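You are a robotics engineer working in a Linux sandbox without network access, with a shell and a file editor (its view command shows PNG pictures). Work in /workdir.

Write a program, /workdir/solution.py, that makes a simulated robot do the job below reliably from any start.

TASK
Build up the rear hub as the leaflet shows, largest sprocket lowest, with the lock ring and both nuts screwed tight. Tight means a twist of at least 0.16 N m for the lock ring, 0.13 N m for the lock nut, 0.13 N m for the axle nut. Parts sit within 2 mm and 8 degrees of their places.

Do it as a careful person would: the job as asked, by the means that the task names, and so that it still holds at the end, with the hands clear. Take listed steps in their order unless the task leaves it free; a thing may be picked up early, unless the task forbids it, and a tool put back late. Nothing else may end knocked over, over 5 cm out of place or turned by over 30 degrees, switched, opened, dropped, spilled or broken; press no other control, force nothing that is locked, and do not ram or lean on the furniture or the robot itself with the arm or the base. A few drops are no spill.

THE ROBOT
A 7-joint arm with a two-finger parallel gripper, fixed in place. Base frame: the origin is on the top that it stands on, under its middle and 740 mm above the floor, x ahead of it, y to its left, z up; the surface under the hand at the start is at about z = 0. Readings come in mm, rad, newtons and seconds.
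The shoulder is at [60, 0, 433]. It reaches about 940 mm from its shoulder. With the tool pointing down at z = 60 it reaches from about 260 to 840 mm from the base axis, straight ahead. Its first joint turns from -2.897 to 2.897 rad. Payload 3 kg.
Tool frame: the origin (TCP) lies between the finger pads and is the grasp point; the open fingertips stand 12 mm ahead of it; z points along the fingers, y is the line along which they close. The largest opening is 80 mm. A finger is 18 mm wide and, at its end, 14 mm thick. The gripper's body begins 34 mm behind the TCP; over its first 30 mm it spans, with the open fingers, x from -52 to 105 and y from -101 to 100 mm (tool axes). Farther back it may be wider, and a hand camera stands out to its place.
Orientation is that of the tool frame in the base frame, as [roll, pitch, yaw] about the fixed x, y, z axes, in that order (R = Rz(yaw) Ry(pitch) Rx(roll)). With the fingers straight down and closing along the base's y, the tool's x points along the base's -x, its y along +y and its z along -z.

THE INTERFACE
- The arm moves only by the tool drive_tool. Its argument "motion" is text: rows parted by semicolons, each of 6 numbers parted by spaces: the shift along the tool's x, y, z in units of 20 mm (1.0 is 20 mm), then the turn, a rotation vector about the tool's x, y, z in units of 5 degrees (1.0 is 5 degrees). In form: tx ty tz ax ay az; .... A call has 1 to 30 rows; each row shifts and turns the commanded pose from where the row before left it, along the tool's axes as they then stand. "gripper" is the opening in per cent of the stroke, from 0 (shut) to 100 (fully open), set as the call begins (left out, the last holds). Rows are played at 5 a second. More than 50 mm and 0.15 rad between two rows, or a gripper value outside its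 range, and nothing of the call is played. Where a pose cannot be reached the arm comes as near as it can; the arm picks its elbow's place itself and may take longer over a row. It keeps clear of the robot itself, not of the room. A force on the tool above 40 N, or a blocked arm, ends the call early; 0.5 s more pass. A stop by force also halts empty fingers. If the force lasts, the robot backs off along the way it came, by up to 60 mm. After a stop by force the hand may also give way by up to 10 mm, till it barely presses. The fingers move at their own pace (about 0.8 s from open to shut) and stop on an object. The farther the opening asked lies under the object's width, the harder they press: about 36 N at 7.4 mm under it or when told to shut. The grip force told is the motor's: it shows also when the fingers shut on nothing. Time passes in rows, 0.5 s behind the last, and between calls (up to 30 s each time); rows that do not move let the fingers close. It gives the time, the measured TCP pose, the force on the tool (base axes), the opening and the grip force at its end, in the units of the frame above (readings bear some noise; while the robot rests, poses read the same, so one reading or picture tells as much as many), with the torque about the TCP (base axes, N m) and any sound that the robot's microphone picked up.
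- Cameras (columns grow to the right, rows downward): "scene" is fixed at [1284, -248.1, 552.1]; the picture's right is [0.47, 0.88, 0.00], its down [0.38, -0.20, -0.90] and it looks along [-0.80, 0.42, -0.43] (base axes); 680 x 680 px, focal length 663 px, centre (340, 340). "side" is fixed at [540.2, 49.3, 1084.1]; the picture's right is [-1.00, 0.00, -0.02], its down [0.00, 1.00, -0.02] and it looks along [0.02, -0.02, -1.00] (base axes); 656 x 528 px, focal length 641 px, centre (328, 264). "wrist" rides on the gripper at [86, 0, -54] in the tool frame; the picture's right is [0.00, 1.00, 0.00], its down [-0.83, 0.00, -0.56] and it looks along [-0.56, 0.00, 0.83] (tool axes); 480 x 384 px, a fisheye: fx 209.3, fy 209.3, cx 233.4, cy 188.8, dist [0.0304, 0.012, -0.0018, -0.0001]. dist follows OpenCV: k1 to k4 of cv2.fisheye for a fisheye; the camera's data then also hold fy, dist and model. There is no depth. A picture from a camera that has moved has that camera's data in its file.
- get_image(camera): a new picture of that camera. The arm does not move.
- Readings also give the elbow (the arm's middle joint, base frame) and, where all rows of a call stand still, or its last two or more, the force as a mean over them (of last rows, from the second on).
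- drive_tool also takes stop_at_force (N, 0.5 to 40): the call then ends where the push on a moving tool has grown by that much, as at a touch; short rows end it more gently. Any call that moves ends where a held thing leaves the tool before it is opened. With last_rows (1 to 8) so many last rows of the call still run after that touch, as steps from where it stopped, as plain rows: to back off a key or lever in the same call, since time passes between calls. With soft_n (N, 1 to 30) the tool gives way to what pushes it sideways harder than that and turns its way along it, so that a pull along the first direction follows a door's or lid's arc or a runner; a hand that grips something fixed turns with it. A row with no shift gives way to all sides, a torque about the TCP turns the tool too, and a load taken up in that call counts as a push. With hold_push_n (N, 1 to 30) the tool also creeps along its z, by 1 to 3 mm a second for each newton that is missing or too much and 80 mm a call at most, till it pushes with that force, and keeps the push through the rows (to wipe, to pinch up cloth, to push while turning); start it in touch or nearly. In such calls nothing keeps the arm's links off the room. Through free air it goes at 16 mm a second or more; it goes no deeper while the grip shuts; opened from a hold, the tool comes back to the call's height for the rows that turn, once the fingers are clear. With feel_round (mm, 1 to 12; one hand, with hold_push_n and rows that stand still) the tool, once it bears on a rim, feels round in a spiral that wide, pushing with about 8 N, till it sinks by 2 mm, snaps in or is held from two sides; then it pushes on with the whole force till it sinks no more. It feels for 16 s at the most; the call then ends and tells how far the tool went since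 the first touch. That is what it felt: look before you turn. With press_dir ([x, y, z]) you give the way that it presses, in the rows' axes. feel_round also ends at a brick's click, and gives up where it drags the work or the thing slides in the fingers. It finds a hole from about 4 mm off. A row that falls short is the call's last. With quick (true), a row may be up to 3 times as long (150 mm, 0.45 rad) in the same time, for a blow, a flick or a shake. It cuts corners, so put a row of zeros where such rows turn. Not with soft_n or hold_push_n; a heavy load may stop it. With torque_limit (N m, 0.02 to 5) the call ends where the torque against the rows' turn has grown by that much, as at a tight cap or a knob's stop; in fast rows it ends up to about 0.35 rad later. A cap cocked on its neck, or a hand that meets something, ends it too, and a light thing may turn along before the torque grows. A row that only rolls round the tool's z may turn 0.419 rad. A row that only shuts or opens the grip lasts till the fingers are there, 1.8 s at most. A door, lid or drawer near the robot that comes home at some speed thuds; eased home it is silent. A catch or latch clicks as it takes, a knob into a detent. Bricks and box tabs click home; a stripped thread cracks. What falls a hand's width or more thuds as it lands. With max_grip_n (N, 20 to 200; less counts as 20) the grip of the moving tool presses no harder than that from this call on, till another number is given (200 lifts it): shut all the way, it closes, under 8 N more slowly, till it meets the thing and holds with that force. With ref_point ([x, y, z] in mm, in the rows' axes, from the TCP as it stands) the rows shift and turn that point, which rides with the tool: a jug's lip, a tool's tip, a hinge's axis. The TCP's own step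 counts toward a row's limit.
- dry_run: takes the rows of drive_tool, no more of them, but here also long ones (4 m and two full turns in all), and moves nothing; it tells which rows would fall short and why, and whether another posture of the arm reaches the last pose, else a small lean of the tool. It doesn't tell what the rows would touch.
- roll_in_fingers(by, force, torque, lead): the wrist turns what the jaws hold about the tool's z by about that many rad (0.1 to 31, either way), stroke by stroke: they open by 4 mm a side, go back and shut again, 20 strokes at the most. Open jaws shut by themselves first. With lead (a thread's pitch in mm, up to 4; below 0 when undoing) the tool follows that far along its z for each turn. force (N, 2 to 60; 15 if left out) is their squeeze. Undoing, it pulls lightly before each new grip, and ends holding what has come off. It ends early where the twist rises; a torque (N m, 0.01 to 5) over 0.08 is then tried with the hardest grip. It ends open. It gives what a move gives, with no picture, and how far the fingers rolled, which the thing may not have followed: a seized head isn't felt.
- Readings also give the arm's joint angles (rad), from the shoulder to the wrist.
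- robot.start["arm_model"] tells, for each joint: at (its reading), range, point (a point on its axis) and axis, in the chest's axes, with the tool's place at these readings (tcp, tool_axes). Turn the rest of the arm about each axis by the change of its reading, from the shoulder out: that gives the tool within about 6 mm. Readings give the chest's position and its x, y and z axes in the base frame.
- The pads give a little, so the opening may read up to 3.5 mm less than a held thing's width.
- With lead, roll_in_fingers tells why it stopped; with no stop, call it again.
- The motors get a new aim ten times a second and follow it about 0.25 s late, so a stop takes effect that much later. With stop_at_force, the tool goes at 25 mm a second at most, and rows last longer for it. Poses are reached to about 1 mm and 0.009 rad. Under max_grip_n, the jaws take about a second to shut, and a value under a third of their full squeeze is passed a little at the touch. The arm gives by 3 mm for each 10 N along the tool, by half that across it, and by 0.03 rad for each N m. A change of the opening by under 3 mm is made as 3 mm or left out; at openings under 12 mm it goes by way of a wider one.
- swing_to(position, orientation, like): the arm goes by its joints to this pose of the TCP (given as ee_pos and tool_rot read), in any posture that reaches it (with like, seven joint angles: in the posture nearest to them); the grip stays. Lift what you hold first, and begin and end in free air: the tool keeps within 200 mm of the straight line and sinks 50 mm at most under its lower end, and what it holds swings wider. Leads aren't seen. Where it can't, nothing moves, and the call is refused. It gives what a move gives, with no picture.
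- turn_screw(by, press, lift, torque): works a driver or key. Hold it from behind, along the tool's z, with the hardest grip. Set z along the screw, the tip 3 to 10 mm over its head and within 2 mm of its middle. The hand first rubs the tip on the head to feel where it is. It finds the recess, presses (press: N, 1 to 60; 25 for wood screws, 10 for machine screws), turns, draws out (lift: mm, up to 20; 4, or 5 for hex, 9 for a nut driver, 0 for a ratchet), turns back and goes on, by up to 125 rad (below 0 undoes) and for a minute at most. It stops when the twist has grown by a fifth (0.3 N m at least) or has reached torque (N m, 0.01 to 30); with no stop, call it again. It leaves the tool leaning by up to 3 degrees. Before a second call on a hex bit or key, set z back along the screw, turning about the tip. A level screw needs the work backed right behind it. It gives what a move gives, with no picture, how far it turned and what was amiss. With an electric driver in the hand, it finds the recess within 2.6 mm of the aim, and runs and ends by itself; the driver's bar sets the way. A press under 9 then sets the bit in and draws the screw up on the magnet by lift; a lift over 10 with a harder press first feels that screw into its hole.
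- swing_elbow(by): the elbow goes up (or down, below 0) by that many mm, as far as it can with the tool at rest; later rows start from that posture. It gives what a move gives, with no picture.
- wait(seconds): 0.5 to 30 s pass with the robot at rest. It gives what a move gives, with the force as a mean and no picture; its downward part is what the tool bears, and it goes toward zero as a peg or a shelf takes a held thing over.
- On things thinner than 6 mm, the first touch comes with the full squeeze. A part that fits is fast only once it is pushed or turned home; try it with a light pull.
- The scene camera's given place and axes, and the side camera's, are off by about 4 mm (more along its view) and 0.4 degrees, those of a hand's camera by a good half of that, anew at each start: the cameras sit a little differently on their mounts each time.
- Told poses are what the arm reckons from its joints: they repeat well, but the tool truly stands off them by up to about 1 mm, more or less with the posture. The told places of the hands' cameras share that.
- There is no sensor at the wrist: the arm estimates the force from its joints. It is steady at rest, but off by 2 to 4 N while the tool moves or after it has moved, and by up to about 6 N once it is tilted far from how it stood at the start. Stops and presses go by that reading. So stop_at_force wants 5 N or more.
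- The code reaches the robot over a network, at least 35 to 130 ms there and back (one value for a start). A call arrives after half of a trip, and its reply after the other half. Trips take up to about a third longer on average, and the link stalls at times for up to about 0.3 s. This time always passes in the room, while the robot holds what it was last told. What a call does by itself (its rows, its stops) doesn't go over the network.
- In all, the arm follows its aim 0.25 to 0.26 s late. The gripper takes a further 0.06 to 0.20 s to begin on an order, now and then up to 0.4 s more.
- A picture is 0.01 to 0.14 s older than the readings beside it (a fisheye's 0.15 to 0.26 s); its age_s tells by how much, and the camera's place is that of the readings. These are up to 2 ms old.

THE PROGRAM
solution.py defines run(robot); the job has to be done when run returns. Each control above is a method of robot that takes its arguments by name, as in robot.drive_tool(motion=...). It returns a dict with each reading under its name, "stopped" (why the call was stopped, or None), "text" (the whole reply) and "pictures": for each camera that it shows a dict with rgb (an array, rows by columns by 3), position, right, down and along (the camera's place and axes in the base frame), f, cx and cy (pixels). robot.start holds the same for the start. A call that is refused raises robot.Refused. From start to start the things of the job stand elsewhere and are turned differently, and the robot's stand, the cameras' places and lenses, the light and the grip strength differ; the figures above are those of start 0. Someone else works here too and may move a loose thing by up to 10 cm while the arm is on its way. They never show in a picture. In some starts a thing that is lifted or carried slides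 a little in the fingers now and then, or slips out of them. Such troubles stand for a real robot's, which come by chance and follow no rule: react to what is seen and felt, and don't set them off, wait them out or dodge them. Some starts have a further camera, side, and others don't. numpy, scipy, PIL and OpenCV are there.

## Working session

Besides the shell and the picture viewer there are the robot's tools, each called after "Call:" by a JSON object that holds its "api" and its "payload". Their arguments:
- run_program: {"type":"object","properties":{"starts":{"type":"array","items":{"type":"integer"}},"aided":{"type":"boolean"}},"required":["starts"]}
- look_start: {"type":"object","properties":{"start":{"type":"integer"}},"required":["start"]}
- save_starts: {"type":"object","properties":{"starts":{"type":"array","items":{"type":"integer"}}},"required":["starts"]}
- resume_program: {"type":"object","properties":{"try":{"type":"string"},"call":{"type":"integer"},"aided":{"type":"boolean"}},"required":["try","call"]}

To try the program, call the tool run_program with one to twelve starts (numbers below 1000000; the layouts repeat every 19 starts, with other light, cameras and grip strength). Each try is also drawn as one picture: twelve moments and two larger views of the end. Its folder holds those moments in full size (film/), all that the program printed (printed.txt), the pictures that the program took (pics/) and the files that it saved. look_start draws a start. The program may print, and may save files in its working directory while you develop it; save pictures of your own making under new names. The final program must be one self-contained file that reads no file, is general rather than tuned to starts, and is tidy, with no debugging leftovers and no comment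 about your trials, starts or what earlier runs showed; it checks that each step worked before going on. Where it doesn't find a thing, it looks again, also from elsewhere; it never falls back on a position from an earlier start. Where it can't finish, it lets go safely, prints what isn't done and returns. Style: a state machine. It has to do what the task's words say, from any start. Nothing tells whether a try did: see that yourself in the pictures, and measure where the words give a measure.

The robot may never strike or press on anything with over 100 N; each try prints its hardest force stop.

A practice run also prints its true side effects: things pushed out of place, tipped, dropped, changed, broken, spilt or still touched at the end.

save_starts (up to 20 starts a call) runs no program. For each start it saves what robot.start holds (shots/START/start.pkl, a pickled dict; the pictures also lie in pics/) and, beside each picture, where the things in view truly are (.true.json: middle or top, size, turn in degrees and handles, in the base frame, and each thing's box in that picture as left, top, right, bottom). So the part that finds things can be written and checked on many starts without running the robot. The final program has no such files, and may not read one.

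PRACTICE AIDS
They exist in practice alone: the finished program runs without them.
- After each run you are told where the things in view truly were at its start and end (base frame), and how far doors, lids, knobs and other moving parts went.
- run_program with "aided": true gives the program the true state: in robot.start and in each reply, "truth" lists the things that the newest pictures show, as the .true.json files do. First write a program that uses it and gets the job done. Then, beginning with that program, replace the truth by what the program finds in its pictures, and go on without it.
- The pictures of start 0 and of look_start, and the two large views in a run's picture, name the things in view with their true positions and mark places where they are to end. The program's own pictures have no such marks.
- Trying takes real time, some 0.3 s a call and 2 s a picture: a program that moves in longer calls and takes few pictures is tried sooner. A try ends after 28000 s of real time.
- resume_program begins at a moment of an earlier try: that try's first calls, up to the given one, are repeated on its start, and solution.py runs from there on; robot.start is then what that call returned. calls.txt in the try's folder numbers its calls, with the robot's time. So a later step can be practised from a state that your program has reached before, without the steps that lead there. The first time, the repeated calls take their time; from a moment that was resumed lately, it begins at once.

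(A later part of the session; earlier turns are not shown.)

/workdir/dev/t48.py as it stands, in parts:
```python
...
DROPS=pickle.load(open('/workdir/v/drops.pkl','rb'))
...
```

```bash
cd /workdir && cat dev/log.py dev/build.sh dev/ed.py dev/d.py dev/x7.py dev/x6.py; cat dev/t31.py dev/t48.py 2>/dev/null || cat t31.py t48.py; ls; ls runs 2>/dev/null | tail -5
```

```text
# ================================================================ dev layer
import time,pickle,os,traceback
np.set_printoptions(precision=2, suppress=True, linewidth=220)
_log=open('log.txt','w') if os.getcwd()!='/workdir' else None
_J={'n':0,'job':None,'fits':0}
def _fmt(t):
    if isinstance(t,Fit): return 'x%s err%s score %.2f sup %.0f'%(t.x,t.error,t.score,t.support)
    if isinstance(t,(float,np.floating)): return '%.2f'%t
    return str(t)
def note(*things):
    j=_J['job']; extra=''
    for t in things:
        if isinstance(t,Fit) and t.sights:
            _J['fits']+=1; extra=' #%d'%_J['fits']
            pickle.dump([(getattr(s.picture,'n',None),s.samples(t.x,1200)[1:3]) for s in t.sights],open('fit_%04d.pkl'%_J['fits'],'wb'))
    print('%6.1f c%d'%(j.arm.reply['t'],_J.get('calls',0)),*[_fmt(t) for t in things],extra,file=_log,flush=True)
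_look=Arm.look
def _logged_look(self,camera='wrist'):
    p=_look(self,camera); _J['n']+=1; p.n=_J['n']; j=_J['job']
    d=dict(p.__dict__); d.update(truth=self.seen.get('truth'),q=self.q,hub=j.hub,board=j.board,held=j.held,part=j.part and j.part.name,stack=[(x.name,getattr(x,'phase',0)) for x in j.stack],poses={x.name:x.pose for x in j.parts})
    pickle.dump(d,open('snap_%d.pkl'%p.n,'wb'))
    msg=''
    if j.part is not None and j.hub is not None and self.seen.get('truth'):
        guess=(self.T@j.held) if j.held is not None else j.part.pose
        key='spacer' if j.part.kind=='spacer' else j.part.name.split()[-1]
        c=[t for t in self.seen['truth'] if t['name'].endswith(key) and abs(t['size'][0]-2*j.part.radius)<3]
        if c and guess is None: guess=j.hub@pose((0,0,j.part.seat))
        if c:
            t=min(c,key=lambda t:np.linalg.norm(t['centre']-guess[:3,3]))
            msg='TRUE-guess %s z %d yaw %.0f (guess %.1f) tilt %d'%(t['centre']-guess[:3,3],t['centre'][2],t['yaw'],bearing(guess[:3,0]),t['tilt'])
    if camera=='wrist':
        C=camera_pose(self.seen['pictures'][camera]); b=C[:3,3]-apply(self.T,(85.62,0,-54.45)); b0=_J.setdefault('b0',b)
        msg+=' db %s'%(b-b0)
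    note('  pic',p.n,camera,msg); return p
Arm.look=_logged_look
class _Counting:
    def __init__(s,r): s._r=r; s.start=r.start; s.Refused=r.Refused
    def __getattr__(s,n):
        f=getattr(s._r,n)
        def g(**k):
            try: d=f(**k)
            except s._r.Refused as e:
                note('REFUSED',n,str(e)[:400],'q',_J['job'].arm.q,'like',np.array(k.get('like',0))); raise
            _J['calls']=_J.get('calls',0)+1
            if n!='get_image':
                snd=[l for l in d['text'].split('\n') if 'sound' in l or 'hear' in l or 'microphone' in l]
                if d['stopped'] or snd or n in ('roll_in_fingers',): note('   ',n,(d['stopped'] or '')[:150],snd,d['text'].split('\n')[0][:300] if n=='roll_in_fingers' else '')
            return d
        return g
def _wrap(name):
    f=getattr(Job,name)
    def g(self,*a,**k):
        if j_limit(self): raise RuntimeError('limit')
        note('==',name,self.part.name if self.part else '','real %.0f cpu %.0f'%(time.time()-_J['t0'],time.process_time()))
        pickle.dump(_state(self),open('state_%04d.pkl'%_J.get('calls',0),'wb'))
        return f(self,*a,**k)
    g.__name__=name; setattr(Job,name,g)
def _state(j):
    a=j.arm
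    return dict(board=j.board,hub=j.hub,held=j.held,part=j.part and j.part.name,stack=[p.name for p in j.stack],parts={p.name:(p.pose,getattr(p,'phase',0)) for p in j.parts},mount=a.mount,q=a.q,aim=a.aim,load=a.load,level=a.level)
for _n in STATES_TO_LOG: _wrap(_n)
def run(robot):
    _J['t0']=time.time(); j=Job(_Counting(robot)); _J['job']=j
    try: j.run()
    except Exception:
        note(traceback.format_exc()); print(traceback.format_exc().split('\n')[-2])
        try: j.arm.look(); j.arm.look('scene')
        except Exception: pass
    print('stack',len(j.stack),'real %.0f'%(time.time()-_J['t0']))
def _restore(j,path):
    s=pickle.load(open(path,'rb')); by={p.name:p for p in j.parts}; a=j.arm
    if s['board'] is not None: j.set_board(s['board'])
    j.hub=s['hub']; j.held=s['held']; j.part=by.get(s['part']); j.stack=[by[n] for n in s['stack']]
    for n,(T,ph) in s['parts'].items(): by[n].pose=T; by[n].phase=ph
    a.mount=s['mount']; a.aim=s['aim']; a.load=s['load']; a.level=s['level']
    j.furnish()
def _experiment(f,path=None):
    def run(robot):
        _J['t0']=time.time()
        if path and 'arm_model' not in robot.start:
            st=pickle.load(open('/workdir/shots/%s/start.pkl'%path.split('start')[1].split('/')[0],'rb'))
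            s=dict(st); s.update({k:v for k,v in robot.start.items() if k!='pictures'})
        else: s=robot.start
        c=_Counting(robot); c.start=s
        if 'wrist' not in s.get('pictures',{}): s['pictures']=pickle.load(open('/workdir/shots/0/start.pkl','rb'))['pictures']
        j=Job(c); _J['job']=j
        if path: _restore(j,path)
        try: f(j)
        except Exception:
            note(traceback.format_exc()); print(traceback.format_exc().split('\n')[-2])
    return run
def j_limit(j): return j.arm.reply['t']>_J.get('tmax',3600)
#!/bin/bash
cd /workdir
python - "$@" <<'P'
import glob,re,sys
s=''.join(open(f).read() for f in sorted(glob.glob('src/*.py')))
states=sorted(set(re.findall(r'(?:return|:|else|state =) self\.(\w+)(?=[,}\s]|$)',s[s.index('class Job'):]))&set(re.findall(r'def (\w+)\(self\):',s[s.index('class Job'):])))
s+='\nSTATES_TO_LOG=%r\n'%states+open('dev/log.py').read()+''.join(open(f).read() for f in sys.argv[1:])
open('solution.py','w').write(s); print(states)
P
def sub(f,a,b):
    f='/workdir/'+f; s=open(f).read(); assert a in s,(f,a); open(f,'w').write(s.replace(a,b,1))
def cut(f,a,b,new):
    f='/workdir/'+f; s=open(f).read(); i=s.index(a); k=s.index(b,i); open(f,'w').write(s[:i]+new+s[k:])
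import sys,os,glob,pickle,cv2,numpy as np
sys.path.insert(0,'/workdir/dev')
from mont import mont
np.set_printoptions(precision=2,suppress=True,linewidth=200)
for f in sorted(glob.glob('/workdir/src/*.py')): exec(compile(open(f).read(),f,'exec'))
def snap(run,name):
    d=pickle.load(open(f'/workdir/runs/{run}/snap_{name}.pkl','rb'))
    if 'position' in d:
        p=Picture(d); p.tool=d.get('T'); p.opening=d.get('opening'); p.truth=d.get('truth'); return p
    p=Picture.__new__(Picture); p.__dict__.update(d); return p
def rect(pic,T,w,h,res):
    u=(np.arange(int(w*res))+.5)/res-w/2; v=h/2-(np.arange(int(h*res))+.5)/res
    P=apply(T,np.stack(np.broadcast_arrays(u[None,:],v[:,None],0.),-1))
    uv=pic.project(P).astype(np.float32)
    return cv2.remap(pic.rgb,uv[...,0],uv[...,1],cv2.INTER_CUBIC)
def gam(x,g=.6): return (255*(x/255.)**g).astype(np.uint8)
def grid(im,w,h,res,st=10,o=(0,0)):
    im=im.copy()
    for y in np.arange(np.ceil((o[1]-h/2)/st)*st,o[1]+h/2,st):
        r=int((h/2-(y-o[1]))*res); im[r:r+1,::4]=(0,255,255); cv2.putText(im,'%g'%y,(0,r),0,.4,(255,255,0))
    for x in np.arange(np.ceil((o[0]-w/2)/st)*st,o[0]+w/2,st):
        c=int((x-o[0]+w/2)*res); im[::4,c:c+1]=(0,255,255); cv2.putText(im,'%g'%x,(c,10),0,.4,(255,255,0))
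    return im
def zoom(pic,P,half,k,pts=None,g=1):
    c=pic.project(P); M=np.array([[k,0,k*half-k*c[0]],[0,k,k*half-k*c[1]]],float)
    im=gam(cv2.warpAffine(pic.rgb,M,(int(2*half*k),)*2,flags=cv2.INTER_CUBIC),g)
    if pts is not None and len(pts):
        for u in np.round((pic.project(pts)-c+half)*k).astype(int).reshape(-1,2):
            if 0<=u[0]<im.shape[1] and 0<=u[1]<im.shape[0]: im[u[1],u[0]]=(0,255,0)
    return im
def show(ims,cols=4,scale=1,labels=None): mont(ims,'/workdir/v/m.png',cols,scale,labels)
if os.path.exists('/workdir/v/m.png'): os.remove('/workdir/v/m.png')
def overlay(fit,half=None,size=400,g=.7,which=None):
    out=[]
    for s in fit.sights if which is None else [fit.sights[i] for i in which]:
        pts,pix,n,o=s.samples(fit.x,1500)
        if not len(pix): out.append(np.zeros((size,size,3),np.uint8)); continue
        c=(pix.min(0)+pix.max(0))/2; h=half or (pix.max(0)-pix.min(0)).max()/2+6; k=size/2/h
        im=gam(cv2.warpAffine(s.picture.rgb,np.array([[k,0,k*h-k*c[0]],[0,k,k*h-k*c[1]]],float),(size,size),flags=cv2.INTER_CUBIC),g)
        off,st=s.picture.edges_across(pix,n,3); near=(st*np.exp(-.5*(off/.7)**2)).max(1)
        for u,w in zip(np.round((pix-c+h)*k).astype(int),near):
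            if 0<=u[0]<size and 0<=u[1]<size: im[u[1],u[0]]=(0,255,0) if w>.35 else (255,0,255)
        out.append(im)
    return out
def step6(x): return pose(x[:3],rotmat(np.radians(x[3:6])))
def scale(r,z=1,y=None): return np.diag([r,r if y is None else y,z,1.])
def rectangle(x,y): return [(-x,-y),(x,-y),(x,y),(-x,y)]
def pics14():
    x=pickle.load(open('/workdir/v/cal14.pkl','rb')); out={}
    for run in ('010_start14','004_start14'):
        for f in sorted(glob.glob(f'/workdir/runs/{run}/snap_*.pkl')):
            n=os.path.basename(f)[5:-4]; p=snap(run,n)
            if p.dist is None: continue
            p.T=p.T@step6(x[:6]); p.opening=p.opening or 80; out[n]=p
    return out,pose((520+x[6],75+x[7],0))
def fitview(run,nums,which=-1,half=None,size=400,g=.7,centre=None):
    """overlay of logged fits (same picture) """
    sets=[pickle.load(open(f'/workdir/runs/{run}/fit_{n:04d}.pkl','rb'))[which] for n in nums]
    pic=snap(run,sets[0][0]); pix=np.vstack([s[1][0] for s in sets]); n=np.vstack([s[1][1] for s in sets])
    p0=sets[0][1][0]
    c=(p0.min(0)+p0.max(0))/2 if centre is None else np.array(centre,float); h=half or (p0.max(0)-p0.min(0)).max()/2+6; k=size/2/h
    im=gam(cv2.warpAffine(pic.rgb,np.array([[k,0,k*h-k*c[0]],[0,k,k*h-k*c[1]]],float),(size,size),flags=cv2.INTER_CUBIC),g)
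    off,st=pic.edges_across(pix,n,3); near=(st*np.exp(-.5*(off/.7)**2)).max(1)
    for u,w in zip(np.round((pix-c+h)*k).astype(int),near):
        if 0<=u[0]<size and 0<=u[1]<size: cv2.circle(im,tuple(map(int,u)),size//500,(0,255,0) if w>.35 else (255,0,255),-1)
    return im
def _x(j):
    a=j.arm; rng=np.random.default_rng(int(np.asarray(a.robot.start['pictures']['scene']['rgb']).sum())%100000)
    discs=[p for p in j.parts if p.kind in('plate','cog')]
    k0=int(rng.choice([0,0,0,1,1,2,2,3,4,5])); first=j.parts.index(discs[k0])
    st=j.survey
    while len(j.stack)<first or j.hub is None or st.__name__!='next_part':
        try: st=st()
        except Trouble as t: note('TROUBLE',t); st=j.recover
    a.look('scene')
    todo=discs[k0:k0+3]+[[p for p in j.parts if p.kind=='spacer' and p not in j.stack][0]]
    move=a.move
    for part in todo:
        j.part=part; mode=rng.choice(['lift','lift','route']); h=rng.uniform(35,110) if part.kind!='spacer' else 14
        if part.kind=='spacer': mode=rng.choice(['lift','route','route'])
        def lift(*poses,**k):
            if k.get('step')==30 and j.held is not None:
                if mode=='lift': return move(*[shifted(a.aim,s*h*EZ) for s in (.2,1)],step=30)
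            return move(*poses,**k)
        a.move=lift
        try:
            j.fetch()()
            a.move=move
            if mode=='route':
                a.move(shifted(a.aim,max(0,170-a.aim[2,3])*EZ))
                goal=min((j.tool_for(TIP+12,ph) for ph in range(0,360,40)),key=lambda T:gap(T,a.aim)[1])
                a.go([between(a.aim,goal,rng.uniform(.1,.6))])
            at=apply(inverse(j.board),(a.T@j.held)[:3,3])
            a.drive(shifted(a.aim,25*EZ),rest=8,opening=min(80,a.opening+8))
            part.pose=a.T@j.held; pickle.dump(_state(j),open('drop_%04d.pkl'%_J['calls'],'wb')); part.pose=None
            j.let_go(); j.furnish(); a.move(shifted(a.aim,max(0,200-a.aim[2,3])*EZ))
            c=_J['calls']; n0=_J['n']
            for x,y in ((-200,0),(-200,-130),(100,-60)):
                a.view(apply(j.board,(x,y,0)),apply(j.board,[(x,y,260),(x,y-40,280),(.7*x,y-40,320)]))
            a.look('scene')
            key='spacer' if part.kind=='spacer' else part.name.split()[-1]; rows=[]
            for n in range(n0+1,_J['n']+1):
                for t in pickle.load(open('snap_%d.pkl'%n,'rb'))['truth']:
                    if t['name'].endswith(key) and abs(t['size'][0]-2*part.radius)<3:
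                        p=apply(inverse(j.board),t['centre']).round()
                        if part.kind=='spacer' and (p[2]>100 or any(np.linalg.norm(p-q.home[:3,3])<3 for q in j.parts if q.kind=='spacer' and q is not part)): continue
                        rows.append('%s t%d'%(p,t['tilt']))
            note('DROP',part.name,mode,'from',at.round(),'home',part.home[:3,3].round(),'->',sorted(set(rows)),'pics',n0+1)
        except Trouble as t:
            a.move=move; note('DROPFAIL',part.name,t); j.let_go(); a.grip(80); a.move(shifted(a.aim,max(0,200-a.aim[2,3])*EZ))
run=_experiment(_x)
def _x(j):
    a=j.arm; f=a.robot.swing_to
    class R:
        def __getattr__(s,n): return getattr(rob,n)
        def swing_to(s,**k):
            q0=a.q.copy(); d=f(**k); a._note(d); like=np.array(k['like'])
            F=a.kin.frames(np.linspace(q0,a.q,25))[:,7]
            note('swing like',like,'got-like',a.q-like,'op',a.opening,'tcp',a.T[:3,3],'clear hand',j.room.hand_clearance(F,hand_balls(a.opening)).min(),'load',j.room.hand_clearance(F,a.load).min())
            a.look(); return d
    rob=a.robot; a.robot=R()
    part=j.part; opening=min(80,2*part.radius+8)
    back=j.held[:3,:3]@unit(inverse(j.held)[:3,:3]@-EZ*(1,1,0))
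    a.look()
    j.plan_threading(opening,55*back,0*back); a.look()
run=_experiment(_x,'/workdir/runs/020_start72/state_0255.pkl')
exec(open('/workdir/dev/t14.py').read().split("if __name__")[0])
import re
def at_state(r,call):
    s=pickle.load(open(f'/workdir/runs/{r}/state_{call:04d}.pkl','rb'))
    class R: start=cam.start(int(r.split('start')[1])%19)
    j=Job(R); by={p.name:p for p in j.parts}; a=j.arm
    j.set_board(s['board']); j.hub=s['hub']; j.held=s['held']; j.part=by.get(s['part']); j.stack=[by[n] for n in s['stack']]
    for n,(T,ph) in s['parts'].items(): by[n].pose=T; by[n].phase=ph
    a.mount=s['mount']; a.aim=a.T=s['aim']; a.load=s['load']; a.level=s['level']; a.q=s.get('q',a.q); j.furnish(); return j
def pics_before(r,call,k=2):
    out=[]
    for l in open(f'/workdir/runs/{r}/log.txt'):
        m=re.search(r' c(\d+) +pic (\d+) wrist',l)
        if m and int(m.group(1))<=call: out.append(int(m.group(2)))
    return [snap(r,n) for n in out[-k:]]
if __name__=='__main__':
    ims=[]
    for r,c in (('018_start38',380),('018_start44',172),('018_start53',138),('018_start50',138)):
        j=at_state(r,c); P=j.part.pose
        if P is None: continue
        print(r,j.part.name,P[:3,3],apply(inverse(j.board),P[:3,3]),'axis',P[:3,2],'dist',np.linalg.norm(P[:3,3]-j.arm.kin.shoulder),j.arm.kin.shoulder)
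        ims+=[zoom(p,P[:3,3],60,2.5,None,.6) for p in pics_before(r,c)]
    show(ims,4)
exec(open('/workdir/dev/t31.py').read().split("if __name__=='__main__':\n    ims")[0])
import time,multiprocessing as mp
def at_drop(r,c):
    f=[f for f in sorted(glob.glob(f'/workdir/runs/{r}/drop_*')) if int(f[-8:-4])<c][-1]
    s=pickle.load(open(f,'rb'))
    class R: start=cam.start(int(r.split('start')[1])%19)
    j=Job(R); by={p.name:p for p in j.parts}; a=j.arm
    j.set_board(s['board']); j.hub=s['hub']; j.part=by.get(s['part']); j.stack=[by[n] for n in s['stack']]
    for n,(T,ph) in s['parts'].items(): by[n].pose=T; by[n].phase=ph
    a.mount=s['mount']; a.aim=a.T=s['aim']; a.q=s['q']; j.last=j.part.pose; j.part.pose=None; j.furnish(); return j
DROPS=pickle.load(open('/workdir/v/drops.pkl','rb'))
def job(a):
    r,c,name,p,t,n=a; j=at_drop(r,c); part=j.part; pics=[snap(r,n+i) for i in range(3)]; t0=time.time()
    bl=[j.room.solids(('table','column','board'))+[s.placed(q.tool) for s in hand_solids(q.opening)] for q in pics]
    F=DiscFinder(part,pics,bl); poses=F.search(*fallen_guesses(part,j.board,j.last[:3,3])); t1=time.time()
    P=apply(j.board,p); out=[]
    spins=np.arange(-3,4)*180/part.teeth if part.teeth else (-10,0,10)
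    B=[j.blockers(q,part.name) for q in pics]
    for T in poses:
        fs=[]
        for s in spins:
            S=T@pose(R=turn(EZ,s)); f=Fit([Sight(q,part.shape,lambda x,S=S:S@nudge(x),b) for q,b in zip(pics,B)],(2.5,2.5,2.5,4,4,3),search=1000,most=300); fs.append((f.score,S@nudge(f.x),f))
        sc,U,f=max(fs,key=lambda x:x[0])
        out.append((sc,'[%.2f d%.0f>%.1f t%.0f s%.2f]'%(F.rate(T[None,:3,3],T[None,:3,2])[0],np.linalg.norm(T[:3,3]-P),np.linalg.norm(U[:3,3]-P),angle_between(U[:3,2],EZ),sc),U))
    return '%s %s t%d %.1fs %.1fs %s'%(r[9:],name[:5],min(t,180-t),t1-t0,time.time()-t1,' '.join(o[1] for o in out)),max(out,key=lambda o:o[0])[2]
if __name__=='__main__':
    A=[a for a in DROPS if 'spacer' not in a[2]]
    with mp.Pool(2) as p: R=p.map(job,A)
    for s,_ in R: print(s)
    pickle.dump({a[:2]:U for a,(_,U) in zip(A,R)},open('/workdir/v/drop_poses.pkl','wb'))
dev
pics
runs
shots
solution.py
src
start0
v
022_start83
022_start84
022_start85
022_start86
022_start87
```

```bash
cd /workdir && ls runs/020_start77 | sed 's/[0-9]\+/N/g' | sort | uniq -c && cat > dev/t50.py <<'E'
exec(open('/workdir/dev/t48.py').read().split("if __name__=='__main__':\n    A=")[0])
if __name__=='__main__':
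    for a in DROPS: print(a[0][9:],a[1],a[2][:9],a[3],a[4],end=' | ')
    print()
    A=[a for a in DROPS if 'spacer' in a[2]]
    with mp.Pool(2) as p: R=p.map(job,A)
    for s,_ in R: print(s)
E
python dev/t50.py; grep -h -A3 "== take_upright dust" runs/020*/log.txt | grep -c . ; for r in runs/020*; do awk '/== take_upright dust/{f=1} f&&/gripped/{print $4,$5; f=0}' $r/log.txt; done | tr '\n' ';'
```

```text
76 92 24 tooth  [-126.  -19.   23.] 164 | 76 138 spacer 1 [73. 53. 11.] 0 | 77 38 spoke gua [-179.  107.   83.] 78 | 78 65 28 tooth  [-200.  109.   22.] 21 | 78 87 24 tooth  [-115.  -45.   47.] 133 | 78 113 21 tooth  [-206.  -39.   22.] 164 | 78 135 spacer 1 [80. 54. 11.] 0 | 79 125 24 tooth  [-109.  -45.   46.] 133 | 79 148 21 tooth  [-226.  -77.   51.] 142 | 79 188 spacer 2 [145.  47.  11.] 0 | 80 38 spoke gua [-111.   16.   65.] 116 | 81 178 18 tooth  [-129. -110.   42.] 154 | 81 199 spacer 2 [138.  53.  11.] 0 | 82 87 24 tooth  [-124.  -12.   24.] 16 | 82 137 spacer 1 [80. 55. 11.] 0 | 83 143 21 tooth  [-231.  -16.   21.] 14 | 83 166 18 tooth  [-128. -112.   42.] 154 | 83 186 spacer 2 [123.  52.  21.] 30 | 84 266 18 tooth  [-131.  -37.   26.] 0 | 84 291 16 tooth  [-104.  -27.   22.] 19 | 84 313 14 tooth  [-129. -194.    7.] 168 | 84 336 spacer 4 [86.  1. 21.] 32 | 85 85 24 tooth  [-132.  -25.   26.] 180 | 87 36 spoke gua [-320.    8.    8.] 174 | 87 59 28 tooth  [-170.   14.   63.] 113 | 
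76 space t0 4.4s 2.6s [0.63 d63>64.2 t5 s0.68] [0.61 d65>65.2 t5 s0.70] [0.59 d66>65.7 t27 s0.72] [0.59 d64>65.0 t15 s0.69] [0.58 d62>62.5 t31 s0.71]
78 space t0 4.1s 1.7s [0.59 d63>62.3 t3 s0.59] [0.59 d60>60.2 t7 s0.00] [0.59 d58>59.7 t12 s0.34] [0.59 d60>61.5 t8 s0.63] [0.58 d61>60.7 t15 s0.64]
79 space t0 4.5s 1.0s [0.56 d60>59.9 t2 s0.00] [0.56 d56>58.4 t6 s0.60] [0.56 d60>60.9 t5 s0.00] [0.55 d60>60.3 t3 s0.00] [0.53 d57>57.2 t12 s0.64]
81 space t0 4.5s 2.0s [0.59 d58>58.2 t5 s0.93] [0.56 d62>60.4 t4 s0.61] [0.56 d57>56.5 t10 s0.57] [0.56 d59>57.7 t29 s0.69] [0.54 d70>69.9 t5 s0.00]
82 space t0 4.3s 2.3s [0.55 d63>63.2 t2 s0.59] [0.53 d66>65.0 t33 s0.64] [0.53 d63>63.0 t8 s0.57] [0.53 d60>62.8 t14 s0.60] [0.52 d63>62.4 t24 s0.60]
83 space t30 4.5s 1.8s [0.60 d48>48.4 t4 s0.00] [0.59 d4>3.5 t41 s0.69] [0.58 d5>3.4 t20 s0.69] [0.58 d3>3.3 t27 s0.67] [0.58 d6>6.0 t27 s0.68]
84 space t32 4.4s 1.0s [0.53 d103>102.7 t8 s0.00] [0.52 d100>100.1 t12 s0.44] [0.52 d106>106.3 t6 s0.00] [0.51 d100>100.3 t2 s0.00] [0.51 d98>98.4 t2 s0.50]
74
22.10 29.00;26.10 5.00;26.10 5.10;26.60 3.40;26.30 4.10;26.30 3.40;26.00 6.20;25.90 6.00;26.30 5.00;25.90 5.90;25.50 2.40;ls: cannot access 'runs/020_start77': No such file or directory
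```

```bash
cd /workdir && ls runs | cut -c1-3 | uniq -c | tr '\n' ' '; ls runs/022_start77 | sed 's/[0-9]\+/N/g' | sort | uniq -c; cat runs/022_start77/printed.txt | head -5; head -c 600 runs/022_start77/calls.txt; grep -l "hub is not where" runs/0{1[5-9],2*}*/log.txt; grep -h "TROUBLE" runs/0{18,19,20}*/log.txt | cut -c13-90 | sed 's/^[0-9 ]*//' | sort | uniq -c | sort -rn | head -30
```

```text
      1 003       1 004       1 005       1 006       1 007       4 008       4 009       1 010       4 011       5 012       6 013       1 014      12 015       4 016       3 017      12 018       1 019      12 020       1 021      12 022       1 calls.txt
      1 drop_N.pkl
      1 film
      1 film.png
      6 fit_N.pkl
      1 log.txt
      1 pics
      1 printed.txt
     16 snap_N.pkl
      1 solution.py
      6 state_N.pkl
ValueError: max() iterable argument is empty
1 2.9 s drive_tool
2 3.0 s get_image
3 6.4 s swing_to
4 9.5 s swing_to
5 10.5 s drive_tool
6 10.7 s get_image
7 12.3 s drive_tool
8 12.4 s get_image
9 14.1 s drive_tool
10 14.2 s get_image
11 15.8 s drive_tool
12 16.0 s get_image
13 20.4 s get_image
14 22.7 s swing_to
15 24.6 s swing_to
16 25.6 s drive_tool
17 25.7 s get_image
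18 27.3 s drive_tool
19 27.4 s get_image
20 28.7 s drive_tool
21 30.6 s drive_tool
22 32.4 s drive_tool
23 33.8 s drive_tool
24 35.0 s drive_tool
25 37.5 s drive_tool
26 38.3 s drive_tool
27 40.8 s swing_to
28 42.9 s swing_to
29 43.9 s drive_tool
30 44.0 s get_image
31 4     14 TROUBLE out of reach 
      9 TROUBLE row 1 steps farther than a row can; nothing moved 
      8 TROUBLE the 18 tooth sprocket is not in the hand 
      7 TROUBLE the lock nut does not stand where it was put 
      7 TROUBLE the axle nut does not go home 
      7 TROUBLE the arm finds no way to its goal 
      5 TROUBLE the axle sleeve lies out of reach 
      5 TROUBLE the 16 tooth sprocket does not go on 
      4 TROUBLE the dust seal lies out of reach 
      3 TROUBLE the arm was stopped: stopped in row 4: the held thing left the tool; t
      2 TROUBLE the 16 tooth sprocket is not in the hand 
      1 TROUBLE the lock nut lies out of reach 
      1 TROUBLE the fingers have missed the axle sleeve 
      1 TROUBLE the dust seal does not go home 
      1 TROUBLE the axle sleeve is not where it was 
      1 TROUBLE the arm was stopped: the held thing left the tool; the commanded pose 
      1 TROUBLE the arm was stopped: stopped in row 5: the held thing left the tool; t
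      1 TROUBLE the arm was stopped: stopped in row 3: the held thing left the tool; t
      1 TROUBLE the arm was stopped: stopped in row 2: the held thing left the tool; t
      1 TROUBLE the arm was stopped: stopped in row 2: the force on the tool passed it
      1 ROUBLE the dust seal lies out of reach 
      1 ROUBLE the arm was stopped: stopped in row 5: the held thing left the tool; th
      1 ROUBLE the arm was stopped: stopped in row 3: the held thing left the tool; th
```

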